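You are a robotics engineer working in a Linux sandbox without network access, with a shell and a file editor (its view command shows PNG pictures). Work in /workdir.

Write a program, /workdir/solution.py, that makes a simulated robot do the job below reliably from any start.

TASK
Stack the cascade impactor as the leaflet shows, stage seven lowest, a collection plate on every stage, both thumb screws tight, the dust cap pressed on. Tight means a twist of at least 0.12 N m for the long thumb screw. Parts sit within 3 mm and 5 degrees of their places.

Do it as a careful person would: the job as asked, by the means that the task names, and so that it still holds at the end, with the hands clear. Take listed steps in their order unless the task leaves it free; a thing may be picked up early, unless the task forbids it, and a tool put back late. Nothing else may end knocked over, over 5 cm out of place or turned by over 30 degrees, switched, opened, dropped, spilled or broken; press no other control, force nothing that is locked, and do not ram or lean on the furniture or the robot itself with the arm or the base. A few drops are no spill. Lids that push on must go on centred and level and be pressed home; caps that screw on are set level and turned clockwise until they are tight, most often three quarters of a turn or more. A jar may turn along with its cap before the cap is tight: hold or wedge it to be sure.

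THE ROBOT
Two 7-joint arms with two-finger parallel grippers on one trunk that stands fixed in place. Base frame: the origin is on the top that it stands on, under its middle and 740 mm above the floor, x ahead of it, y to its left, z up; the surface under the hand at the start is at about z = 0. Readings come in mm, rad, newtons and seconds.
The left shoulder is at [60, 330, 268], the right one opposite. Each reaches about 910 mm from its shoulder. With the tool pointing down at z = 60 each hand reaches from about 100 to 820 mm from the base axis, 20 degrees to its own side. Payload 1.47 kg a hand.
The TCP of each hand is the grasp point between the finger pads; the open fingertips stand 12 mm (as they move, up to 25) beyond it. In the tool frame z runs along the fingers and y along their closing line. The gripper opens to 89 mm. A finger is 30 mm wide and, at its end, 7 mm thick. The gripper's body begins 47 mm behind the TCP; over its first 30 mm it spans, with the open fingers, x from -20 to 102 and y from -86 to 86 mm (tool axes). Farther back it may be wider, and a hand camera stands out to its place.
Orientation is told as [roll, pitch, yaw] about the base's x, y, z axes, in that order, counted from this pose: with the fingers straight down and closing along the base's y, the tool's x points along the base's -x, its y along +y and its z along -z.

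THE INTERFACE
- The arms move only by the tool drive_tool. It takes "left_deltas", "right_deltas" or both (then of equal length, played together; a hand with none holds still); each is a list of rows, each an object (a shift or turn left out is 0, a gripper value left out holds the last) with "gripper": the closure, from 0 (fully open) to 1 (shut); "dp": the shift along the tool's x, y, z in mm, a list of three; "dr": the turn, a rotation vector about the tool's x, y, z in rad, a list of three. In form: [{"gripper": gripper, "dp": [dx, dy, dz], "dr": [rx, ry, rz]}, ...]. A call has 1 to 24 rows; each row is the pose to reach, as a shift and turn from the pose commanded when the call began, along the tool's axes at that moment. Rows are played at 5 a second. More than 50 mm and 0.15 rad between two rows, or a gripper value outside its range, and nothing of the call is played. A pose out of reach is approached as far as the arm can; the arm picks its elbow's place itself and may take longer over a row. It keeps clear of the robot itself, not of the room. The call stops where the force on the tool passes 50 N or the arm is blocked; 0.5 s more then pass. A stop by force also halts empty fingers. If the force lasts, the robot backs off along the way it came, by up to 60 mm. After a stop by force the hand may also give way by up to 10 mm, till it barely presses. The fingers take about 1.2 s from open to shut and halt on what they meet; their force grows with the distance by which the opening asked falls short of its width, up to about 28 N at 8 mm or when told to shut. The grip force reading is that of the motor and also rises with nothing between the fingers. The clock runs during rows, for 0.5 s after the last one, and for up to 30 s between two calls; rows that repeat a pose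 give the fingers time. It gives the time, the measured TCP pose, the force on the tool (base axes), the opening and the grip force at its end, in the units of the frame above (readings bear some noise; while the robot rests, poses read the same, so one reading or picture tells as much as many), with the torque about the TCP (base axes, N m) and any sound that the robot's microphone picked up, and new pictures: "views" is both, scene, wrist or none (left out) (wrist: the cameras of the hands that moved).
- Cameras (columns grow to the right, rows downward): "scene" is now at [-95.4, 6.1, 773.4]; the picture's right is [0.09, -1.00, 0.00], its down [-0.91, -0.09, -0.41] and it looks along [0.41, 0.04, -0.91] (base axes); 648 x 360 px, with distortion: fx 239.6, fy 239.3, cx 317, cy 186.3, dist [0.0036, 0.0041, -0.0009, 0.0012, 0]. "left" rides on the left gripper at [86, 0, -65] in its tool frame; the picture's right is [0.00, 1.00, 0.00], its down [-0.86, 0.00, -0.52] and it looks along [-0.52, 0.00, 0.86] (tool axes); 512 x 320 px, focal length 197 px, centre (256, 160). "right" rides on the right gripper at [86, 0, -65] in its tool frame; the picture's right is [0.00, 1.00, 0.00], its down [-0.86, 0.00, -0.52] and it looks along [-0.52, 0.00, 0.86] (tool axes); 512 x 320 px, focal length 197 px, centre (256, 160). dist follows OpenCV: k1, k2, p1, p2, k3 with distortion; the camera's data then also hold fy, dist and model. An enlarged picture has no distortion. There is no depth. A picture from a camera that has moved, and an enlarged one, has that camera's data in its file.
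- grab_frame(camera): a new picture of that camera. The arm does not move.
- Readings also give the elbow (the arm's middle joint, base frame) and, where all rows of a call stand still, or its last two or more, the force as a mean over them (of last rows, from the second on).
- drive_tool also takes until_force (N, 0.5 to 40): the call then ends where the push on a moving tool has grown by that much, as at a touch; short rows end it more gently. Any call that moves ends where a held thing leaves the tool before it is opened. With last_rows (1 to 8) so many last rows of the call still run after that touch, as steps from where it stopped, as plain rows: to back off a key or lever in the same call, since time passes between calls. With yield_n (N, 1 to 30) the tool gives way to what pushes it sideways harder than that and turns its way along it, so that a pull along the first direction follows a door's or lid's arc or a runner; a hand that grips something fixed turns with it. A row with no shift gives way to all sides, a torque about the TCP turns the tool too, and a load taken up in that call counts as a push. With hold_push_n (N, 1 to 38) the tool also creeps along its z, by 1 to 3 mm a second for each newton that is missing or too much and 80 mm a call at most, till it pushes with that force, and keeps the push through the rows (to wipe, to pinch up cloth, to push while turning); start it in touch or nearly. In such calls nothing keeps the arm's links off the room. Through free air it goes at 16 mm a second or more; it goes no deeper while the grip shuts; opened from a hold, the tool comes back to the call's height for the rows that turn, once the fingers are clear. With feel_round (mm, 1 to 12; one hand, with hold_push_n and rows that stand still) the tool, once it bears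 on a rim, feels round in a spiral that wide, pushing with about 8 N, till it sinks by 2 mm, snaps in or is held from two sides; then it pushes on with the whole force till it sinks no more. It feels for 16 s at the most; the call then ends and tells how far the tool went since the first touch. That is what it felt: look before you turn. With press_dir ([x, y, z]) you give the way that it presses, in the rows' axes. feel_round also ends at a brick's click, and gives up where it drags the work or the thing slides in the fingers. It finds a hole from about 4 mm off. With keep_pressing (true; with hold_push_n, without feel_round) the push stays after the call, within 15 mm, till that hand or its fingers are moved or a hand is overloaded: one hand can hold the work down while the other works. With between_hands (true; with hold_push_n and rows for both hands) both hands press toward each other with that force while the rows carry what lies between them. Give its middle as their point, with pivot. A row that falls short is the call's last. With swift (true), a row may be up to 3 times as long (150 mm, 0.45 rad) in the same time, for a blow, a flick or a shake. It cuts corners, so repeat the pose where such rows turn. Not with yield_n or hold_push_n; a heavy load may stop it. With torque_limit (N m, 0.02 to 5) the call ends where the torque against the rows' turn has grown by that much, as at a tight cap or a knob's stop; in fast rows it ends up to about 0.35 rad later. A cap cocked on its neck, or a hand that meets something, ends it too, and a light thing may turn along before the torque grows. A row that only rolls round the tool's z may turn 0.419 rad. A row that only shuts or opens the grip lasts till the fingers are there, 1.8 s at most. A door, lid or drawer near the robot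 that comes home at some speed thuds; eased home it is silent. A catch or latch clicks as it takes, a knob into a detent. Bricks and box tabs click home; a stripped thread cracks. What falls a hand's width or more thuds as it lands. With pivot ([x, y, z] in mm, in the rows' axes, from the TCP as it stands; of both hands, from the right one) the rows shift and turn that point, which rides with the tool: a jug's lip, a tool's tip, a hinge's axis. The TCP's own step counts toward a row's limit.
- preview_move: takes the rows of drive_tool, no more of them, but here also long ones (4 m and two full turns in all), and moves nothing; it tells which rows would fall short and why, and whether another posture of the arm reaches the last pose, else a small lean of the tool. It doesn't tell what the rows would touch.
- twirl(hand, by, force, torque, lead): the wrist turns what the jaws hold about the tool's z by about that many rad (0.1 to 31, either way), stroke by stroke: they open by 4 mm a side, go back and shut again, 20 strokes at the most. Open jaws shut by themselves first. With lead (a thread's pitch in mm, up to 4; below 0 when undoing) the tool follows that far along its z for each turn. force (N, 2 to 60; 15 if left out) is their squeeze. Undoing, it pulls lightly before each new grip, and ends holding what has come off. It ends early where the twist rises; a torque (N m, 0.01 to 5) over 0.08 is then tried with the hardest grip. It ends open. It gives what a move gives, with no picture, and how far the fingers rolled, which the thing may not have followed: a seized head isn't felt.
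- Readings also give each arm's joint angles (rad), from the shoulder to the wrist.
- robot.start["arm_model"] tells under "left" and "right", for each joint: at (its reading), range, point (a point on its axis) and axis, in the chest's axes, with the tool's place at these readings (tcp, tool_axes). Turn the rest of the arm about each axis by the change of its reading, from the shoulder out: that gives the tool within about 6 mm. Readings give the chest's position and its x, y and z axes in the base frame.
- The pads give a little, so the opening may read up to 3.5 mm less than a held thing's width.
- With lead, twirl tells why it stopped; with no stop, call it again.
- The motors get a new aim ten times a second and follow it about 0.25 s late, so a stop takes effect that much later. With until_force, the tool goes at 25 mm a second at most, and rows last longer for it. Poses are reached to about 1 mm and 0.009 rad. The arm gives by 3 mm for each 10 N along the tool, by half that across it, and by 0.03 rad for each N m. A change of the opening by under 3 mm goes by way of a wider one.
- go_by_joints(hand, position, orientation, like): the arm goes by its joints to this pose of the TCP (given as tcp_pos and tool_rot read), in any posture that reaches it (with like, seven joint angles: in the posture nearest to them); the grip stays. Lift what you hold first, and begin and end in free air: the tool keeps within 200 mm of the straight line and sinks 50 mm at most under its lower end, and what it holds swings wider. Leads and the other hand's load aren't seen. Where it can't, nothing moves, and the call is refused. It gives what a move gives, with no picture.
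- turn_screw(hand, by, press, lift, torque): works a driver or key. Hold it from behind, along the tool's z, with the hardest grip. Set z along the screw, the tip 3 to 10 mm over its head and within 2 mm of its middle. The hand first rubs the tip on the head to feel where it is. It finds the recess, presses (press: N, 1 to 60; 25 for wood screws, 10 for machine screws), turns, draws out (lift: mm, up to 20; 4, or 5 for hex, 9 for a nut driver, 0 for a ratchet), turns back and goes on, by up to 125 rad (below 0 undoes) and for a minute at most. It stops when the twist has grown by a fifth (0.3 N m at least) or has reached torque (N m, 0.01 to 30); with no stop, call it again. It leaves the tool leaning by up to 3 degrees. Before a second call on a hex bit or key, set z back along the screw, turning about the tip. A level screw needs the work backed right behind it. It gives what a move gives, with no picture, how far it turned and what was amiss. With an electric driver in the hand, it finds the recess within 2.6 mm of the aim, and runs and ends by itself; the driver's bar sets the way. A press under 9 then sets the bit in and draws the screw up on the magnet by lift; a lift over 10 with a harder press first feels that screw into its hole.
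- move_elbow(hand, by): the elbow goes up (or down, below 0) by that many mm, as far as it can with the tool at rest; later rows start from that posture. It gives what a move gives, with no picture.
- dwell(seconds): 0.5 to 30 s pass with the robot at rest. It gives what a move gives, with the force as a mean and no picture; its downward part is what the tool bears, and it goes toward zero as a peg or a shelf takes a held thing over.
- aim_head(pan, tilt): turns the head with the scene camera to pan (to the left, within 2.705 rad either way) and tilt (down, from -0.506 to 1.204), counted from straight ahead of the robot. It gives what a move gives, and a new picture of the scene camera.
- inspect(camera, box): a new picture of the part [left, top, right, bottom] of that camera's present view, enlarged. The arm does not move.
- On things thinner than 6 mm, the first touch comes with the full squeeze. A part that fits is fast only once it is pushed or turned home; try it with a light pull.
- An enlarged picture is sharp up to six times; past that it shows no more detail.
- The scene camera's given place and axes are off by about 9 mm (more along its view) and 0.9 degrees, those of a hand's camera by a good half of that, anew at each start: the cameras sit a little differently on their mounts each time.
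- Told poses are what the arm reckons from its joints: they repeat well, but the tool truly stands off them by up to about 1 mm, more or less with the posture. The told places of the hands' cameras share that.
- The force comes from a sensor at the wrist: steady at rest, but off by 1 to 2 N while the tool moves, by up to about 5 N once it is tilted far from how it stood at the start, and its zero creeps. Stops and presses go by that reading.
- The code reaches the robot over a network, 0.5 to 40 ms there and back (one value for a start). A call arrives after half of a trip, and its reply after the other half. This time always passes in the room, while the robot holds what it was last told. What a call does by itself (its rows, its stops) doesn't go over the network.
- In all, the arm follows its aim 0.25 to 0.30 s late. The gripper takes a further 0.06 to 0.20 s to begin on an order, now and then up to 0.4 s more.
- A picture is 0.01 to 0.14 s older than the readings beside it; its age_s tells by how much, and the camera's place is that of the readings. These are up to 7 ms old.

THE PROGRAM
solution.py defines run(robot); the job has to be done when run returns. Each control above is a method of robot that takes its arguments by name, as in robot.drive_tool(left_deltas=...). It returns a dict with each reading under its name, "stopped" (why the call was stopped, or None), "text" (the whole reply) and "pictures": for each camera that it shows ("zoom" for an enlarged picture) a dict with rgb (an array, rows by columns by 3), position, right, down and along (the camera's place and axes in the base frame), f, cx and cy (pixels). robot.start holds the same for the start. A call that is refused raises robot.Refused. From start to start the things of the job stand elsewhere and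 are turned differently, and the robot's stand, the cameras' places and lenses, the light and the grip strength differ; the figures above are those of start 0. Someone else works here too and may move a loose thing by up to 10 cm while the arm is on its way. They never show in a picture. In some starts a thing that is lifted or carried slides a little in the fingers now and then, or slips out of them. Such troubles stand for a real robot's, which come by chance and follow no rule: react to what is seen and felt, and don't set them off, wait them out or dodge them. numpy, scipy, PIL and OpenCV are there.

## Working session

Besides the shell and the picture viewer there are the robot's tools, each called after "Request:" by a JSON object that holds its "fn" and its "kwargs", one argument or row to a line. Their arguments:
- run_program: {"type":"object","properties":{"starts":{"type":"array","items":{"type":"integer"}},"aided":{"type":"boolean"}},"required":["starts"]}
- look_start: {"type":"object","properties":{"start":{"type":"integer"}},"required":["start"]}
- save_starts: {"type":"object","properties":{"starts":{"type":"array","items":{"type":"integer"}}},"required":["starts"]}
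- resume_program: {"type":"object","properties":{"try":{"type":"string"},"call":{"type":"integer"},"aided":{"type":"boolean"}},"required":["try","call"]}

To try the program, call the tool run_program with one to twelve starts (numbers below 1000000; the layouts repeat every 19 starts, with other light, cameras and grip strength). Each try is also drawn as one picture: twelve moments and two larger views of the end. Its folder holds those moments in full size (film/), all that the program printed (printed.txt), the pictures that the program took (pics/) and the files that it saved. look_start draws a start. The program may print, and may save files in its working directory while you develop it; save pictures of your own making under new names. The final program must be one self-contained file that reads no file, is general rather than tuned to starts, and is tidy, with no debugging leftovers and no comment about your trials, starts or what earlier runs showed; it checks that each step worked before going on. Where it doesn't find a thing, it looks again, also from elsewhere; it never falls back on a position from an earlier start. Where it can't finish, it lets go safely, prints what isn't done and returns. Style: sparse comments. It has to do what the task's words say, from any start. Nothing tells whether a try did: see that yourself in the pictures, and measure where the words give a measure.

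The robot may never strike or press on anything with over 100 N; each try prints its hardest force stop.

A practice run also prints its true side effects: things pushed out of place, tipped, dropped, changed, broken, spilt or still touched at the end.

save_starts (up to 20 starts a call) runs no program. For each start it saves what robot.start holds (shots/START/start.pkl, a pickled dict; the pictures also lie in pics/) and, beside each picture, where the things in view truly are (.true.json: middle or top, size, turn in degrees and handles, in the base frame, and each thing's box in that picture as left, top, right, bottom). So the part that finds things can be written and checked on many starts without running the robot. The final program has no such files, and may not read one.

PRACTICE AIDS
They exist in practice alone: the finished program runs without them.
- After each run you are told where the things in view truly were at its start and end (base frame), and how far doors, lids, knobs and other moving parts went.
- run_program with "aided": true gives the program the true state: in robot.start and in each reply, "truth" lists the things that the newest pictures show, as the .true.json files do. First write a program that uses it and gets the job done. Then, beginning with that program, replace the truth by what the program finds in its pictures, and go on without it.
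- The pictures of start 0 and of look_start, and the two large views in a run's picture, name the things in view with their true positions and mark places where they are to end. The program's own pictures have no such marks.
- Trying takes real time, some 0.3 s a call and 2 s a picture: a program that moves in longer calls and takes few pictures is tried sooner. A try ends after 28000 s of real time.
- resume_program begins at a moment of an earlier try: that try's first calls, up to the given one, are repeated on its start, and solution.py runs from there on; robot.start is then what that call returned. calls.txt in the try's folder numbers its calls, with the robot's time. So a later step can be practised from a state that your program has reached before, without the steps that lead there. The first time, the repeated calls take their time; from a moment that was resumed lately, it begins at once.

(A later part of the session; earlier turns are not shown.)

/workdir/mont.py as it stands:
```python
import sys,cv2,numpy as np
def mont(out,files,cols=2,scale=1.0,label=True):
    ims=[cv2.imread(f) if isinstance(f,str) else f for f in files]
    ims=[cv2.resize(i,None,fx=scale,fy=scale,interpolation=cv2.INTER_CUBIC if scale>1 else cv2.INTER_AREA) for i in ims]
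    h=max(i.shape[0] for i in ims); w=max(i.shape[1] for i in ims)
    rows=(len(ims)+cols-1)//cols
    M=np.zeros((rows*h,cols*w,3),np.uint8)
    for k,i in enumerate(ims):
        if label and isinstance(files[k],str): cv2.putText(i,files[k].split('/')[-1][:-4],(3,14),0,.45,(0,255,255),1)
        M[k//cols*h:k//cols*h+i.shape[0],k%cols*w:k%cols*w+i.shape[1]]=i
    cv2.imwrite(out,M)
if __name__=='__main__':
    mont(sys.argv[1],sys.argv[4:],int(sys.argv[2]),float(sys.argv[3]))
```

```bash
cd /workdir && ls && wc -l src/*.py && cat src/a_geometry.py
```

```text
data.py
exp_common.py
kin0.py
lib0.py
mont.py
pics
runs
shots
solution.py
src
start0
t1.py
t2.py
t3.py
t4.py
t5.py
t6.py
tmp
  312 src/a_geometry.py
   70 src/b_parts.py
  264 src/c_vision.py
   94 src/d_arm.py
  740 total
"""Assembles the cascade impactor of the leaflet. Lengths are in mm, angles in rad."""
import cv2
import numpy as np
from scipy.optimize import least_squares, minimize
from scipy.sparse.csgraph import dijkstra
from scipy.spatial.transform import Rotation


class Trouble(Exception):
    """A step did not work."""


# ---------------------------------------------------------------- geometry

UP = np.array([0.0, 0.0, 1.0])
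DOWN = np.diag([-1.0, 1.0, -1.0])


def wrap(angle, period=2 * np.pi):
    return (angle + period / 2) % period - period / 2


def norm(v):
    return np.linalg.norm(v, axis=-1)


def unit(v):
    return v / np.maximum(norm(v), 1e-9)[..., None]


def apart(a, b):
    return norm(np.subtract(a, b)[..., :2])


def bearing(v):
    return np.arctan2(v[1], v[0])


def heading(angle):
    return np.stack([np.cos(angle), np.sin(angle), np.zeros_like(angle)], -1)


def turn(axis, angle):
    angle = np.asarray(angle, float)
    i, j = (axis + 1) % 3, (axis + 2) % 3
    m = np.zeros(angle.shape + (3, 3))
    m[..., axis, axis] = 1
    m[..., i, i] = m[..., j, j] = np.cos(angle)
    m[..., j, i], m[..., i, j] = np.sin(angle), -np.sin(angle)
    return m


def spin(rotvec):
    return Rotation.from_rotvec(rotvec).as_matrix()


def rotvec(matrix):
    return Rotation.from_matrix(matrix).as_rotvec()


def down(yaw, lean=0.0):
    return turn(2, yaw) @ DOWN @ turn(1, lean)


def grid(*axes):
    return np.stack(np.meshgrid(*axes, indexing='ij'), -1).reshape(-1, len(axes))


def beads(a, b, radius, pitch=None):
    """Spheres (x, y, z, r) strung from a to b."""
    count = int(np.ceil(norm(np.subtract(b, a)) / (pitch or radius))) + 1
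    return np.c_[np.linspace(a, b, count), np.full(count, radius)]


# ---------------------------------------------------------------- the arms' shape

SIDE = {'left': 1, 'right': -1}
UPPER_ARM = np.array([52.5, 0.0, 293.0])
FOREARM = np.array([-77.5, 0.0, 342.5])
WRIST_TO_TCP = np.array([-76.0, 0.0, 246.8])
FLANGE = np.diag([-1.0, -1.0, 1.0])
JOINT_LOW = np.array([-3.054, -2.024, -3.054, -0.052, -3.054, -1.658, -3.054])
JOINT_HIGH = np.array([3.054, 2.059, 3.054, 3.159, 3.054, 3.106, 3.054])
FULL_OPENING = 89.0
CAMERA_PLACE = np.array([86.2, 0.0, -65.3])
CAMERA_TILT = 0.5436
CAMERA_AXES = turn(1, -CAMERA_TILT) @ turn(2, np.pi / 2)

# (joint frame, origin: shoulder, elbow or wrist, spheres) of the right arm; the left is its mirror image
LINKS = [
    (0, 0, beads((0, 0, -250), (0, 0, 0), 48, 32)),
    (1, 0, beads((0, 80, 0), (0, 80, 135), 49)),
    (1, 0, beads((0, 15, 120), (0, 0, 210), 50)),
    (2, 0, beads((25, 5, 255), (52, 15, 293), 48)),
    (3, 1, beads((0, -75, 0), (-77, -70, 125), 44)),
    (3, 1, beads((-77, -10, 120), (-77, 0, 235), 42)),
    (4, 2, beads((0, -45, -65), (0, -55, 0), 34)),
    (5, 2, beads((0, 0, 0), (-38, 0, 0), 39)),
    (5, 2, beads((-76, 0, 0), (-76, 0, 150), 39)),
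]
COLUMN = len(LINKS[0][2])
INNER_LINKS = sum(len(link[2]) for link in LINKS[:4])
OUTER_LINKS = sum(len(link[2]) for link in LINKS[:6])
ALL_LINKS = sum(len(link[2]) for link in LINKS)


def shoulder(hand):
    return np.array([60.0, 330.0 * SIDE[hand], 268.0])


def joint_signs(hand):
    return np.where(np.arange(7) % 2, 1, -SIDE[hand])


def fingertip(opening):
    """How far the fingertips stand beyond the TCP."""
    return np.sqrt(55.0 ** 2 - (opening / 2 - 9) ** 2) - 30


def hand_spheres(opening, shut=None):
    """The gripper in the tool frame, while its fingers move between two openings."""
    half = opening / 2
    tip = fingertip(opening if shut is None else shut)
    spheres = [(84, 0, -72, 23), (50, 0, -82, 22), (0, 0, -72, 26)]
    for s in (1, -1):
        spheres += [(x, s * (half + 4), tip - 4, 4.5) for x in (-11, 0, 11)]
        spheres += [(x, s * (half + 7), tip - z, 7.5) for x in (-8, 8) for z in (18, 34)]
        spheres += [(0, s * (half + 15), tip - 54, 16), (0, s * (half + 22), -62, 20), (0, s * 42, -98, 28)]
    return np.array(spheres, float)


def chain(hand, q):
    """Joint frames, the (shoulder, elbow, wrist) points, the TCP and the tool axes."""
    q = np.asarray(q) * joint_signs(hand)
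    frames = [turn(2, q[..., 0])]
    for k in range(1, 7):
        frames.append(frames[-1] @ turn(1 if k % 2 else 2, q[..., k]))
    elbow = shoulder(hand) + frames[2] @ UPPER_ARM
    wrist = elbow + frames[3] @ FOREARM
    points = (np.broadcast_to(shoulder(hand), elbow.shape), elbow, wrist)
    return frames, points, wrist + frames[5] @ WRIST_TO_TCP, frames[6] @ FLANGE


def tool_pose(hand, q):
    return chain(hand, q)[2:]


def arm_spheres(hand, q, tool):
    frames, points, tcp, axes = chain(hand, np.atleast_2d(q))
    mirror = [1, -SIDE[hand], 1]
    placed = [(frames[f], points[o], s[:, :3] * mirror) for f, o, s in LINKS] + [(axes, tcp, tool[:, :3])]
    centres = np.concatenate([p[:, None] + s @ m.transpose(0, 2, 1) for m, p, s in placed], 1)
    return centres, np.concatenate([link[2][:, 3] for link in LINKS] + [tool[:, 3]])


def joint_room(q):
    return np.minimum(q - JOINT_LOW, JOINT_HIGH - q).min(-1)


def postures(hand, tcp, axes):
    """Joint angles that put the tool at a pose, sampled along the last joint."""
    q7 = np.arange(-3, 3.001, 0.05)
    r6 = axes @ FLANGE @ turn(2, -q7)
    reach = tcp - r6 @ WRIST_TO_TCP - shoulder(hand)
    a, b = norm(UPPER_ARM), norm(FOREARM)
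    bend = (norm(reach) ** 2 - a * a - b * b) / (2 * a * b)
    q4 = np.arcsin(UPPER_ARM[0] / a) - np.arcsin(FOREARM[0] / b) + np.arccos(np.clip(bend, -1, 1))
    folded = UPPER_ARM + turn(1, q4) @ FOREARM
    slant = np.arctan2(folded[:, 0], folded[:, 2])
    reach = unit(reach)
    along = (reach * r6[:, :, 1]).sum(1)
    across = r6[:, :, 1] - along[:, None] * reach
    share = -along / np.tan(q4 - slant) / np.maximum(norm(across), 1e-9)
    ok = (np.abs(bend) < 0.985) & (np.abs(share) < 1)
    q7, r6, reach, q4, slant, across, share = (v[ok] for v in (q7, r6, reach, q4, slant, unit(across), share))
    found = []
    for way in (1, -1):
        out = share[:, None] * across + way * np.sqrt(1 - share ** 2)[:, None] * np.cross(reach, across)
        r3 = np.stack([out, np.cross(reach, out), reach], 2) @ turn(1, -slant)
        wrist = (r3 @ turn(1, q4)).transpose(0, 2, 1) @ r6
        q1, q3 = np.arctan2(r3[:, 1, 2], r3[:, 0, 2]), np.arctan2(r3[:, 2, 1], -r3[:, 2, 0])
        q2 = np.arccos(np.clip(r3[:, 2, 2], -1, 1))
        rest = [q4, np.arctan2(-wrist[:, 0, 1], wrist[:, 1, 1]), np.arctan2(-wrist[:, 2, 0], wrist[:, 2, 2]), q7]
        found += [np.stack([q1, q2, q3] + rest, 1), np.stack([wrap(q1 + np.pi), -q2, wrap(q3 + np.pi)] + rest, 1)]
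    q = np.vstack(found) * joint_signs(hand)
    return q[joint_room(q) > 0.04]


def follow(hand, q, tcp, axes):
    """Where postures end up when the tool goes straight to a pose, and whether they get there."""
    for _ in range(12):
        frames, points, at, now = chain(hand, q)
        error = np.c_[(tcp - at) / 300, rotvec(axes @ now.transpose(0, 2, 1))]
        size = norm(error)
        if size.max() < 2e-3:
            break
        pivots = np.stack([points[o] for o in (0, 0, 0, 1, 2, 2)] + [at], 1)
        about = np.stack([m[:, :, 1 if k % 2 else 2] for k, m in enumerate(frames)], 1) * joint_signs(hand)[:, None]
        rates = np.concatenate([np.cross(about, at[:, None] - pivots) / 300, about], 2)
        step = error * np.minimum(1, 0.12 / np.maximum(size, 1e-9))[:, None]
        q = q + (rates @ np.linalg.solve(rates.transpose(0, 2, 1) @ rates + 1e-3 * np.eye(6), step[..., None]))[..., 0]
    return q, (size < 5e-3) & (joint_room(q) > 0.03) & (q[:, 3] > 0.6)


def awkwardness(q):
    twist = q[:, 2] * np.maximum(np.abs(np.sin(q[:, 1])), 0.4)
    stretched = np.maximum(1.2 - q[:, 3], 0)
    cramped = np.maximum(0.2 - joint_room(q), 0)
    return twist ** 2 + 0.5 * q[:, 4] ** 2 + 0.06 * q[:, 6] ** 2 + 6 * stretched ** 2 + 8 * cramped


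# ---------------------------------------------------------------- keeping clear

def block(at, top, radius=0.0, half=(0.0, 0.0), yaw=0.0, foot=-50.0):
    """An upright obstacle: a rectangle grown by a radius."""
    return [at[0], at[1], np.cos(yaw), np.sin(yaw), half[0], half[1], radius, foot, top]


def block_distance(points, blocks):
    x, y, c, s, a, b, radius, foot, top = np.array(blocks, np.float32).T
    points = np.asarray(points, np.float32)
    dx, dy, z = points[..., :1] - x, points[..., 1:2] - y, points[..., 2:]
    u, v = np.abs(c * dx + s * dy) - a, np.abs(c * dy - s * dx) - b
    beside = np.sqrt(np.maximum(u, 0) ** 2 + np.maximum(v, 0) ** 2) + np.minimum(np.maximum(u, v), 0) - radius
    over = np.maximum(z - top, foot - z)
    inside = np.minimum(np.maximum(beside, over), 0)
    return (np.sqrt(np.maximum(beside, 0) ** 2 + np.maximum(over, 0) ** 2) + inside).min(-1)


def sphere_gap(a, a_radii, b, b_radii):
    squares = (a * a).sum(-1)[..., None] + (b * b).sum(-1)[..., None, :] - 2 * a @ b.swapaxes(-1, -2)
    return (np.sqrt(np.maximum(squares, 0)) - a_radii[:, None] - b_radii).min((-1, -2))


def mast_spheres(pan):
    back = -heading(pan)
    return np.vstack([beads(110 * UP, 165 * back + 850 * UP, 20, 25), np.r_[125 * back + 810 * UP, 100]])


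def stand_blocks(pan=None):
    """The foot of the camera mast, its bracket (which pans with the head) and the arms' feet."""
    blocks = [block((0, 0), 58, 50), block((0, 0), 112, 42)]
    if pan is not None:
        blocks.append(block(-15 * heading(pan), 130, 25, (65, 0), pan, 85))
    for hand in SIDE:
        blocks += [block(shoulder(hand), 14, 64), block(shoulder(hand) - [60, 0, 0], 50, 10, (30, 18))]
    return blocks


class Space:
    """What one arm, with the spheres of its hand and load, has to keep clear of."""

    def __init__(self, hand, tool, blocks, spheres):
        self.hand, self.tool, self.blocks, self.spheres = hand, tool, blocks, spheres

    def clearance(self, q):
        centres, radii = arm_spheres(self.hand, q, self.tool)
        moving, moving_radii = centres[:, COLUMN:], radii[COLUMN:]
        gaps = [
            (block_distance(moving, self.blocks) - moving_radii).min(1),
            (centres[:, COLUMN:ALL_LINKS + 2, 2] - radii[COLUMN:ALL_LINKS + 2]).min(1) - 8,
            sphere_gap(moving, moving_radii, self.spheres[:, :3], self.spheres[:, 3]) - 6,
            sphere_gap(centres[:, OUTER_LINKS:], radii[OUTER_LINKS:], centres[:, :INNER_LINKS], radii[:INNER_LINKS]) - 8,
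        ]
        return np.min(gaps, 0)

    def between(self, a, b):
        return np.linspace(a, b, int(np.abs(b - a) @ [6, 6, 4, 5, 2, 3, 1] / 0.25) + 3)

    def route(self, start, goal):
        """Postures that lead from start to goal by straight, clear joint moves."""
        ends = np.array([start, goal])
        margins = np.minimum(self.clearance(ends) - 2, 20)
        tcp, axes = tool_pose(self.hand, ends)
        floor = tcp[:, 2].min() - 25

        def passable(a, b):
            q = self.between(a, b)
            at = tool_pose(self.hand, q)[0]
            wanted = np.minimum((margins + np.maximum(norm(q[:, None] - ends) - 0.3, 0) * 20).min(1), 18)
            return at[:, 2].min() > floor and all(
                np.all(self.clearance(q[k::3]) > wanted[k::3]) for k in range(3))

        if passable(start, goal):
            return [goal]
        nodes = [ends, ends * [1, 0, 0, 0, 0, 0, 1] + [0, -0.6, 0, 1.9, 0, 1.85, 0]]
        for rise in (70, 160, 280):
            raised, reached = follow(self.hand, ends, tcp + rise * UP, axes)
            nodes.append(raised[reached])
        nodes = np.vstack(nodes)
        chance = np.random.default_rng(0)
        mixed = nodes[chance.integers(len(nodes), size=(2, 90))].mean(0) + chance.normal(0, 0.3, (90, 7))
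        extra = np.vstack([nodes[2:], mixed])
        useful = (joint_room(extra) > 0.05) & (self.clearance(extra) > margins.min()) & (extra[:, 3] > 0.7)
        nodes = np.vstack([ends, extra[useful]])
        costs = norm((nodes[:, None] - nodes) * [1, 1, 1, 1, 0.6, 0.6, 0.2]) + 0.25
        checked = set()
        for _ in range(400):
            previous = dijkstra(costs, indices=1, return_predecessors=True)[1]
            if previous[0] < 0:
                break
            path = [0]
            while path[-1] != 1:
                path.append(previous[path[-1]])
            for a, b in zip(path, path[1:]):
                if (a, b) not in checked and not passable(nodes[a], nodes[b]):
                    costs[a, b] = costs[b, a] = 0
                    break
                checked.add((a, b))
            else:
                return list(nodes[path[1:]])
        raise Trouble(f'no clear way for the {self.hand} arm')
```

```bash
cd /workdir && cat src/b_parts.py src/c_vision.py
```

```text
# ---------------------------------------------------------------- the parts
# An outline is an array of edge points, each with its place, its direction and the way that it faces.

def ring(radius, z, at=0.0, outward=False):
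    out = heading(np.linspace(0, 2 * np.pi, int(2.5 * radius) + 16, endpoint=False) + radius)
    return np.stack([radius * out + [at, 0, z], np.cross(UP, out), out if outward else 0 * out + UP], 1)


def line(a, b, facing=UP, pitch=3.0):
    points = np.linspace(a, b, int(norm(np.subtract(b, a)) / pitch) + 3)[1:-1]
    return np.stack([points, 0 * points + unit(np.subtract(b, a)), 0 * points + facing], 1)


def rectangle(a, b, z, outward=False, pitch=3.0):
    corners = np.array([[a, b, z], [-a, b, z], [-a, -b, z], [a, -b, z], [a, b, z]], float)
    return np.vstack([line(p, q, np.cross(unit(q - p), UP) if outward else UP, pitch)
                      for p, q in zip(corners, corners[1:])])


def spigot(z):
    return np.vstack([ring(27.9, z), ring(21.1, z + 4), ring(23, z + 4), ring(24, z + 3.3), ring(20.2, z + 3.3)])


class Kind:
    def __init__(self, name, width, height, bite, outline, length=None):
        self.name, self.width, self.height, self.length = name, width, height, length or width
        self.bite = bite  # height of the fingertips over the part's foot
        self.outline = np.vstack(outline)


SEAT_HEIGHT, STAGE_PITCH, LUG_HEIGHT, CONE_SHOULDER = 34.0, 18.0, 2.0, 32.0
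POST_SPAN, POST_HEIGHT, SHANK, STAND_FLOOR, STAND_HEIGHT = 60.0, 75.0, 141.0, 8.0, 60.0
STAGE_ORDER = ['black', 'purple', 'blue', 'green', 'yellow', 'orange', 'red']
HUES = {'red': 0, 'orange': 24, 'yellow': 48, 'green': 138, 'blue': 218, 'purple': 272}

POSTS = np.vstack([ring(r, z, s * POST_SPAN) for s in (1, -1) for r, z in ((8.9, 75), (5.9, 75), (3.15, 72))])
BASE = Kind('base', 90, 75, 16, [spigot(SEAT_HEIGHT), POSTS, rectangle(85, 45, 12, pitch=5)], 170)
STAGE = Kind('stage', 56, 22, 3.5, [spigot(STAGE_PITCH), ring(28, 0.6, outward=True)])
PLATE = Kind('plate', 39, 10, 3.2, [ring(19.5, 10), ring(17, 10), ring(19.3, 0.5, outward=True)])
FILTER = Kind('filter', 39, 10, 3.2, [ring(19.5, 10), ring(19.3, 0.5, outward=True)])
CONE = Kind('cone', 56, 62, 3.5, [ring(27.9, 18), ring(15, 32), ring(8.9, 60.8), ring(8, 62), ring(5.4, 62),
                                  ring(28, 0.6, outward=True)])
YOKE = Kind('yoke', 32, 11, 2.5, [rectangle(74, 16, 11), rectangle(74, 16, 0, True), ring(9.8, 11),
                                  ring(3.6, 11, POST_SPAN), ring(3.6, 11, -POST_SPAN)], 148)
SCREW = Kind('screw', 24, 155, 143.5, [ring(11.7, 155), ring(11.7, SHANK, outward=True)])
CAP = Kind('cap', 24, 15, 4, [ring(10.4, 15), ring(11.9, 13.5), ring(11.9, 0.3, outward=True)])


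class Thing:
    """A part on the table, by the middle of its foot."""

    def __init__(self, kind, at, yaw=0.0, colour=None, score=0.0):
        self.kind, self.at, self.yaw, self.colour, self.score = kind, np.array(at, float), yaw, colour, score
        self.doubt = 0.0

    @property
    def name(self):
        return f'{self.colour} {self.kind.name}' if self.colour else self.kind.name

    def blocks(self):
        at, kind, grown = self.at, self.kind, self.doubt
        if kind is BASE:
            posts = [block(at + s * POST_SPAN * heading(self.yaw), POST_HEIGHT, 9 + grown) for s in (1, -1)]
            return posts + [block(at, 12, grown, (85, 45), self.yaw), block(at, SEAT_HEIGHT + 4, 28 + grown),
                            block(at, 27, 4 + grown, (0, 46), self.yaw)]
        if kind is YOKE:
            return [block(at, kind.height, grown, (74, 16), self.yaw)]
        return [block(at, at[2] + kind.height, kind.width / 2 + grown)]


# ---------------------------------------------------------------- pictures

def edge_field(image):
    """Edge strength relative to the local contrast, as a vector at twice the angle of the edge's normal."""
    smooth = cv2.GaussianBlur(image, (0, 0), 0.8)
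    gx, gy = cv2.Sobel(smooth, -1, 1, 0) / 8, cv2.Sobel(smooth, -1, 0, 1) / 8
    xx, yy, xy = (gx * gx).sum(2), (gy * gy).sum(2), (gx * gy).sum(2)
    energy = xx + yy
    scale = cv2.dilate(energy, np.ones((5, 5))) + 4 * np.median(energy[::3, ::3]) + 0.3
    return np.dstack([(xx - yy) / scale, 2 * xy / scale])


def lookup(image, uv, border=cv2.BORDER_CONSTANT):
    flat = np.clip(uv, -9999, 9999).astype(np.float32).reshape(-1, uv.shape[-2], 2)
    values = cv2.remap(image, flat, None, cv2.INTER_LINEAR, borderMode=border)
    return values.reshape(uv.shape[:-1] + image.shape[2:])


class View:
    def __init__(self, position, axes, f, centre, rgb):
        self.position, self.axes, self.f, self.centre = position, axes, f, np.array(centre)
        self.rgb = np.asarray(rgb, np.float32)
        self.size = np.array(self.rgb.shape[1::-1])
        self.fields = {}

    @classmethod
    def of(cls, picture):
        rgb, f, centre = picture['rgb'], picture['f'], (picture['cx'] - 0.5, picture['cy'] - 0.5)
        if 'dist' in picture:
            lens = np.array([[f, 0, centre[0]], [0, f, centre[1]], [0, 0, 1]])
            rgb = cv2.undistort(np.ascontiguousarray(rgb), lens, np.array(picture['dist'], float))
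        axes = spin(rotvec(np.stack([picture[k] for k in ('right', 'down', 'along')], 1)))
        return cls(np.array(picture['position'], float), axes, f, centre, rgb)

    def pixels(self, points):
        seen = (points - self.position) @ self.axes
        return seen[..., :2] / np.maximum(seen[..., 2:], 1) * self.f + self.centre

    def on_plane(self, uv, z):
        rays = np.insert((uv - self.centre) / self.f, 2, 1, -1) @ self.axes.T
        return self.position + rays * (z - self.position[2]) / np.minimum(rays[..., 2:], -0.05)

    def frames(self, points):
        uv = self.pixels(points)
        return np.all((uv > 1) & (uv < self.size - 2), -1)

    def grain(self, points):
        """The stretch of the table that a pixel covers."""
        steps = np.stack([self.pixels(points + e) - self.pixels(points) for e in np.eye(3)[:2]], -1)
        return np.maximum(np.abs(np.linalg.det(steps)), 1e-6) ** -0.5

    def colours(self, points):
        return lookup(self.rgb, self.pixels(points), cv2.BORDER_REPLICATE)

    def edges(self, blur=0):
        if blur not in self.fields:
            self.fields[blur] = cv2.GaussianBlur(self.edges(), (0, 0), blur) if blur else edge_field(self.rgb)
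        return self.fields[blur]

    def match(self, outline, at, axes, blur=0):
        """How well an outline lies on edges, from about 0 to 1, for one pose or many."""
        seen_axes = (axes.swapaxes(-1, -2) @ self.axes).astype(np.float32)
        outline = outline.astype(np.float32)
        points = outline[:, 0] @ seen_axes + ((at - self.position) @ self.axes).astype(np.float32)[..., None, :]
        ways = outline[:, 1] @ seen_axes
        flat = points[..., :2] / np.maximum(points[..., 2:], 1)
        dx, dy = np.moveaxis(ways[..., :2] - flat * ways[..., 2:], -1, 0)
        field = lookup(self.edges(blur), flat * self.f + self.centre.astype(np.float32))
        along = (field[..., 0] * (dy * dy - dx * dx) - 2 * field[..., 1] * dx * dy) / (dx * dx + dy * dy + 1e-9)
        return along.mean(-1)

    def facing(self, outline, at, axes):
        return outline[((self.position - at - outline[:, 0] @ axes.T) * (outline[:, 2] @ axes.T)).sum(1) > 0]

    def fit(self, outline, at, axes, across, depth=0.0, turns=(0, 0, 0), pivot=None):
        """The best (place, axes, match) of an outline within the given ranges, found from coarse to fine."""
        outline = self.facing(outline, at, axes)
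        pivot = np.median(outline[:, 0, 2]) * UP if pivot is None else pivot
        ranges = np.r_[np.broadcast_to(across, 2), depth, turns]
        free = np.flatnonzero(ranges)

        def poses(values):
            x = np.zeros((len(values), 6))
            x[:, free] = values
            middle = at + axes @ pivot + x[:, :2] @ axes[:, :2].T
            rays = self.position - middle
            turned = axes @ spin(x[:, 3:])
            return middle + rays * x[:, 2:3] / (rays @ axes[:, 2:]) - turned @ pivot, turned

        places, turned = poses(np.vstack([np.zeros(len(free)), np.eye(len(free)) * 1e-3]))
        uv = self.pixels(places[:, None] + outline[:, 0] @ turned.transpose(0, 2, 1))
        per_pixel = np.minimum(1e-3 / np.maximum(norm(uv[1:] - uv[0]).max(1), 1e-9), ranges[free])
        step = 1.0
        while np.prod(2 * np.round(ranges[free] / per_pixel / step) + 1) > 2500:
            step *= 1.2
        tried = grid(*[np.arange(-n, n + 1) for n in np.round(ranges[free] / per_pixel / step)]) * step
        around = grid(*[[-1, 0, 1]] * len(free))
        around = around[np.abs(around).sum(1) <= 2]
        while True:
            scores = self.match(outline[::2] if step > 2 else outline, *poses(tried * per_pixel), int(step / 1.7))
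            best = tried[np.argsort(-scores)[:12 if step > 0.7 else 2]]
            if step < 0.1:
                place, turned = poses(best[:1] * per_pixel)
                return place[0], turned[0], float(scores.max())
            step *= 0.7
            tried = (best[:, None] + around * step).reshape(-1, len(free))
            tried = tried[np.unique(np.round(tried / step), axis=0, return_index=True)[1]]
            tried = np.clip(np.vstack([best[:1], tried]), -ranges[free] / per_pixel, ranges[free] / per_pixel)


# ---------------------------------------------------------------- finding things

def shade(view, at, z, radii):
    """Colours on circles round a part's axis, relative to the table's colour."""
    around = heading(np.linspace(0, 2 * np.pi, 24, endpoint=False))
    own = view.colours(np.vstack([at * [1, 1, 0] + z * UP + r * around for r in radii]))
    table = view.colours(np.vstack([at * [1, 1, 0] + z * UP + (max(radii) + r) * around for r in (18, 25, 32)]))
    return own / np.maximum(np.median(table, 0), 1)


def colour_name(shades):
    hue, saturation, value = cv2.cvtColor(np.median(shades, 0).reshape(1, 1, 3), cv2.COLOR_RGB2HSV)[0, 0]
    if saturation > 0.33 and saturation * value > 0.2:
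        return min(HUES, key=lambda name: abs(wrap(hue - HUES[name], 360)))
    return 'black' if value < 0.55 else 'grey'


def examine(view, kind, at, across, depth=0.0, yaw=None):
    """The thing with the shape of this kind that stands near a place, or None."""
    sweep = {BASE: np.pi / 2 if yaw is None else 0.1, YOKE: 0.1}.get(kind, 0)
    outline = FILTER.outline if kind is PLATE else kind.outline
    at, axes, score = view.fit(outline, at, turn(2, yaw or 0.0), across, depth, (0, 0, sweep))
    colour, right = None, False
    if kind is STAGE:
        colour = colour_name(shade(view, at, at[2] + 20, (19, 22, 25)))
        right = colour != 'grey' and score > 0.17
    elif kind in (PLATE, FILTER):
        dish, _, dish_score = view.fit(PLATE.outline, at, axes, 3, depth)
        face = shade(view, at, at[2] + 10, (5, 10, 14, 16)).mean(1)
        glare = np.median(view.colours(at[None] + 10 * UP)) > 243
        plain = view.match(ring(17, 10), dish, axes) < 0.16 and face.std() < 0.045 * face.mean()
        if plain and face.mean() > 1.2 and not glare:
            kind = FILTER
        else:
            kind, at, score = PLATE, dish, dish_score
        right = score > 0.3 and colour_name(shade(view, at, at[2] + 10, (5, 10, 18))) == 'grey'
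    elif kind is CAP:
        right = score > 0.3 and colour_name(shade(view, at, at[2] + 15, (3, 7))) == 'red'
    elif kind is SCREW:
        right = score > 0.4 and np.percentile(shade(view, at, at[2] + 155, (3, 8)), 85) < 0.7
    elif kind is CONE:
        bore = shade(view, at, at[2] + 62, (1, 2.5)).mean()
        right = score > 0.27 and bore < 0.8 and colour_name(shade(view, at, at[2] + 24, (20, 24))) == 'grey'
    elif kind is BASE:
        right = score > 0.22 and view.match(POSTS, at, axes) > 0.15
    elif kind is YOKE:
        right = score > 0.3
    return Thing(kind, at, bearing(axes[:, 0]), colour, score) if right else None


def ring_peaks(field, radius):
    """Pixels round which edges form a circle of this radius, the clearest first."""
    v, u = np.mgrid[-int(radius) - 3:int(radius) + 4, -int(radius) - 3:int(radius) + 4]
    band = np.exp(-0.5 * ((np.hypot(u, v) - radius) / 0.7) ** 2)
    angle = 2 * np.arctan2(v, u)
    response = sum(cv2.filter2D(field[..., k], -1, band * wave(angle) / band.sum())
                   for k, wave in enumerate((np.cos, np.sin)))
    peaks = np.argwhere((response > 0.17) & (response == cv2.dilate(response, np.ones((13, 13)))))
    return peaks[np.argsort(-response[tuple(peaks.T)])]


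def detect(view, in_sight, depth):
    """All parts that a picture shows; in_sight tells which points it can show at all."""
    cells = grid(np.arange(-330, 880, 30.0), np.arange(-930, 931, 30.0), [0.0])
    steep = apart(cells, view.position) < 1.45 * view.position[2]
    cells = cells[view.frames(cells) & (view.grain(cells) < 2.1) & steep]
    if len(cells) < 4:
        return []
    pitch = float(np.clip(np.median(view.grain(cells)), 0.9, 1.4))
    xs, ys = (np.arange(cells[:, k].min() - 45, cells[:, k].max() + 45, pitch) for k in (0, 1))
    ground = grid(xs, ys, [0.0]).reshape(len(xs), len(ys), 3)
    flat = view.colours(ground)
    field = edge_field(flat) * view.frames(ground)[..., None]
    guesses = []
    for kinds, radius, z in (([STAGE, CONE], 28, 18), ([STAGE], 22, 22), ([PLATE], 19.3, 10), ([CAP], 11.5, 14),
                             ([BASE], 22, 38), ([BASE], 28, 34), ([SCREW], 11.7, 163)):
        shrink = 1 - z / view.position[2]
        if shrink < 0.3:
            continue
        tops = view.position + (ground[tuple(ring_peaks(field, radius / shrink / pitch).T)] - view.position) * shrink
        for top in tops[in_sight(tops)][:25]:
            colour = colour_name(shade(view, top, z, (0.4 * radius, 0.75 * radius)))
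            suits = {STAGE: colour != 'grey', CAP: colour == 'red', SCREW: shade(view, top, z, (3, 7)).mean() < 0.7}
            foot = top * [1, 1, 0]
            guesses += [(kind, foot + STAND_FLOOR * UP * (kind is SCREW), None) for kind in kinds
                        if suits.get(kind, colour == 'grey')]
    brightness = cv2.GaussianBlur(flat.max(2), (0, 0), 1)
    table = cv2.resize(cv2.medianBlur(brightness[::6, ::6].astype(np.uint8), 25), brightness.shape[::-1])
    for blob in cv2.findContours((brightness < 0.6 * table).astype(np.uint8), cv2.RETR_LIST, cv2.CHAIN_APPROX_NONE)[0]:
        middle, (a, b), angle = cv2.minAreaRect(ground[blob[:, 0, 1], blob[:, 0, 0], :2].astype(np.float32))
        if 135 < max(a, b) < 175 and 26 < min(a, b) < 58:
            at = view.position + (np.r_[middle, 0] - view.position) * (1 - 5.5 / view.position[2])
            if in_sight(at[None])[0]:
                guesses.append((YOKE, at * [1, 1, 0], np.radians(angle + 90 * (b > a))))
    found = []
    for kind, at, yaw in guesses:
        if not any(thing.kind is kind and apart(thing.at, at) < 8 for thing in found):
            thing = examine(view, kind, at, 6, depth, yaw)
            if thing:
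                top = thing.at + (at[2] + kind.height / 2) * UP if kind is not SCREW else thing.at + kind.height * UP
                level = view.on_plane(view.pixels(top), top[2] - thing.at[2] + at[2])
                thing.at = np.r_[level[:2], at[2]]
                found.append(thing)
    kept = []
    for thing in sorted(found, key=lambda t: -t.score * t.kind.width):
        if all(block_distance(thing.at * [1, 1, 0] - 40 * UP, other.blocks()) > thing.kind.width / 2 - 6
               for other in kept):
            kept.append(thing)
    return kept


LEAFLET_HALF_WIDTH, LEAFLET_RUN, LEAFLET_HEIGHT = 210.0, 140.0, 264.0


def find_leaflet(view):
    """The middle of the leaflet's front edge and the bearing in which it leans back, or None."""
    def sheet(across, up):
        return np.stack(np.broadcast_arrays(up * LEAFLET_RUN, across * LEAFLET_HALF_WIDTH, up * LEAFLET_HEIGHT), -1)

    grey = np.log(view.rgb.mean(2) + 10)
    ink = np.minimum(cv2.morphologyEx(grey, cv2.MORPH_BLACKHAT, np.ones((7, 7))), 0.3)
    ink = cv2.GaussianBlur(ink, (0, 0), 3)
    inside = sheet(*grid(np.linspace(-0.85, 0.85, 7), np.linspace(0.1, 0.8, 5)).T)
    beside = sheet(*np.vstack([grid([-1.2, 1.2], [0.1, 0.4, 0.8]), grid([-0.7, 0, 0.7], [-0.1, 1.15])]).T)
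    places = grid(np.arange(150, 800, 15.0), np.arange(-550, 550, 15.0), [0.0])
    best = []
    for yaw in np.arange(-1.5, 1.51, 0.06):
        on, off = (lookup(ink, view.pixels(places[:, None] + points @ turn(2, yaw).T)) for points in (inside, beside))
        scores = np.sqrt(on).mean(1) - 0.5 * np.sqrt(off).mean(1)
        best.append((scores.max(), scores.argmax(), yaw))
    _, index, yaw = max(best)
    corners = sheet(np.array([-1, 1, 1, -1, -1]), np.array([0, 0, 1, 1, 0]))
    outline = np.vstack([line(a, b, (-1, 0, 0.5), 8) for a, b in zip(corners, corners[1:])])
    at, axes, score = view.fit(outline, places[index], turn(2, yaw), 45, 0, (0, 0, 0.15))
    return (at, bearing(axes[:, 0]), score) if score > 0.25 else None


def find_wall(view, at, yaw):
    """A point and the bearing of the wall, from the dark ledge at the table's back behind the leaflet."""
    grey = np.log(view.rgb.mean(2) + 10)
    along = np.r_[-700:-250:15, 250:700:15][:, None]
    best = []
    for angle in yaw + np.arange(-0.22, 0.221, 0.015):
        for distance in np.arange(200, 400, 5.0):
            ledge = at + distance * heading(angle) + along * heading(angle + np.pi / 2)
            front, dark, back = (lookup(grey, view.pixels(ledge + d * heading(angle)), cv2.BORDER_REPLICATE)
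                                 for d in (-25, 0, 55))
            best.append((np.clip(np.minimum(front, back) - dark, 0, 0.3).mean(), distance, angle))
    score, distance, angle = max(best)
    if score < 0.04:
        distance, angle = 220, yaw
    return at + (distance + 10) * heading(angle), angle, score
```

```bash
cd /workdir && cat src/d_arm.py; cat exp_common.py; cat data.py; cat t6.py; ls runs
```

```text
# ---------------------------------------------------------------- driving an arm

class Arm:
    def __init__(self, robot, hand, readings):
        self.robot, self.hand, self.readings = robot, hand, readings
        self.aim = self.pose
        self.opening = FULL_OPENING
        self.mount = np.zeros(6)
        self.calibrated = False
        self.camera_offsets = []
        self.load = None

    @property
    def pose(self):
        axes = Rotation.from_euler('xyz', self.read('tool_rot')).as_matrix() @ DOWN
        return self.read('tcp_pos'), axes

    @property
    def joints(self):
        return self.read('joint angles')

    def read(self, name):
        return np.array(self.readings[f'{self.hand}_{name}'], float)

    def call(self, control, **arguments):
        try:
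            reply = getattr(self.robot, control)(**arguments)
        except self.robot.Refused as refusal:
            raise Trouble(f'{control} refused: {refusal}')
        self.readings.update(reply)
        return reply

    def spheres(self):
        if self.load is None:
            return hand_spheres(self.opening)
        return np.vstack([hand_spheres(self.load.thing.kind.width), self.load.spheres()])

    def jump(self, q):
        """A straight joint move, cut into pieces over which the tool's way is nearly straight."""
        start = self.joints
        way = tool_pose(self.hand, np.linspace(start, q, 9))[0]
        if norm(way - np.linspace(way[0], way[-1], 9)).max() > 130 or abs(q[6] - start[6]) > 4.5:
            self.jump((start + q) / 2)
            return self.jump(q)
        tcp, axes = tool_pose(self.hand, q)
        reply = self.call('go_by_joints', hand=self.hand, position=tcp.tolist(), like=q.tolist(),
                          orientation=Rotation.from_matrix(axes @ DOWN).as_euler('xyz').tolist())
        self.aim = tcp, axes
        if reply['stopped'] or norm(self.pose[0] - tcp) > 8:
            self.aim = self.pose
            raise Trouble(f"the {self.hand} arm was stopped: {reply['stopped']}")

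    def rows(self, tcp, axes, step):
        origin, frame = self.aim
        shift, twist = (tcp - origin) @ frame, rotvec(frame.T @ axes)
        count = int(max(norm(shift) / step, norm(twist) / 0.14)) + 1
        return [{'dp': (shift * k / count).tolist(), 'dr': (twist * k / count).tolist()} for k in range(1, count + 1)]

    def reaches(self, tcp, axes):
        text = self.call('preview_move', **{f'{self.hand}_deltas': self.rows(tcp, axes, 40)[-24:]})['text']
        return 'fall short' not in text

    def drive(self, rows, **options):
        origin, frame = self.aim
        reply = self.call('drive_tool', **{f'{self.hand}_deltas': rows}, **options)
        shift, twist = frame @ rows[-1].get('dp', np.zeros(3)), np.array(rows[-1].get('dr', np.zeros(3)))
        self.aim = origin + shift, frame @ spin(twist)
        if {'hold_push_n', 'yield_n'} & set(options) or 'out of reach' in reply['text']:
            self.aim = self.pose
        elif reply['stopped']:
            share = (self.pose[0] - origin) @ shift / max(shift @ shift, 1e-6)
            self.aim = origin + shift * share, frame @ spin(twist * share)
        return reply

    def move(self, tcp, axes=None, step=30, **options):
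        """A straight move of the tool; tells whether it got there."""
        axes = self.aim[1] if axes is None else axes
        while True:
            rows = self.rows(tcp, axes, step)
            reply = self.drive(rows[:24], **options)
            if reply['stopped'] or 'out of reach' in reply['text']:
                return False
            if len(rows) <= 24:
                return True

    def shift(self, by, **options):
        return self.move(self.aim[0] + by, **options)

    def grip(self, opening):
        self.opening = opening
        self.drive([{'gripper': float(np.clip(1 - opening / FULL_OPENING, 0, 1))}])
        return float(self.read('grip_width'))
import re
def extra(r): return [l for l in r['text'].split('\n') if not l.startswith(('left_','right_','chest','head','time')) and 'joints allow' not in l]
def J(b,h,p,R,q=None):
    robot=b.r
    q=natural(h,p,R) if q is None else q
    try:
        r=b.upd(robot.go_by_joints(hand=h,position=list(map(float,p)),orientation=Ro.from_matrix(R@R0).as_euler('xyz').tolist(),like=q.tolist()),'J')
        print('J',h,p,q.round(2),'->',r[h+'_joint angles'],r['stopped'],r['time'],extra(r))
    except robot.Refused as e: print('J',h,p,q.round(2),'refused',e)
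def probe(b,h,centre,az,z,yaw,r0,step):
    p0,Ra=b.pose(h); R=down(yaw)
    u=np.array([np.cos(az),np.sin(az),0]); c=np.array([*centre,z])
    dr=Ro.from_matrix(Ra.T@R).as_rotvec().tolist()
    rs=[r0+60]+[r0-k*step for k in range(22)]
    rows=[dict(dr=dr)]+[dict(dp=(Ra.T@(c+u*r-p0)).tolist(),dr=dr) for r in rs]
    t=b.r.preview_move(**{h+'_deltas':rows})['text']
    m=re.search(r'\(row (\d+): ([^;]*); short by ([\d.]+)',t)
    if not m: return 'free'
    k=int(m.group(1))
    return f"{rs[k-2]+float(m.group(3)):.0f}"+('' if "robot's body" in m.group(2) else '('+m.group(2)+')')
import pickle,glob,numpy as np
def truth(log):
    T={}
    for e in log:
        for t in e[2] or []: T[(t['name'],tuple(np.round(np.array(t['centre'][:2])/1).astype(int)))]=t
    out=[]
    for t in T.values():
        if not any(o['name']==t['name'] and np.hypot(*np.subtract(o['centre'],t['centre'])[:2])<10 for o in out): out.append(t)
    return out
import sys,time
from data import *
from mont import mont
for f in('a_geometry','b_parts','c_vision'):exec(open(f'src/{f}.py').read())
np.set_printoptions(precision=1,suppress=True,linewidth=150)
ims=[]
for f in sorted(glob.glob('runs/009*/log.pkl')):
    log=pickle.load(open(f,'rb'));T=truth(log)
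    v=View.of(log[1][1]['scene']);t=time.time()
    L=find_leaflet(v);W=find_wall(v,*L[:2]);print(f,L,W,apart(W[0],L[0]),time.time()-t)
    def sight(P):
        d=(v.on_plane(v.pixels(P),0)-L[0])@turn(2,L[1]);return d[:,0]<0
    for e in log[2:11]:
        v=View.of(e[1]['zoom']);t=time.time();D=detect(v,sight,20)
        print(' %.1fs'%(time.time()-t),[f'{d.name} {d.at[0]:.0f},{d.at[1]:.0f} {d.score:.2f}' for d in D])
002_start8
003_start15
005_start15
006_start15
007_start15
008_start15
009_start38
009_start39
009_start40
009_start41
```

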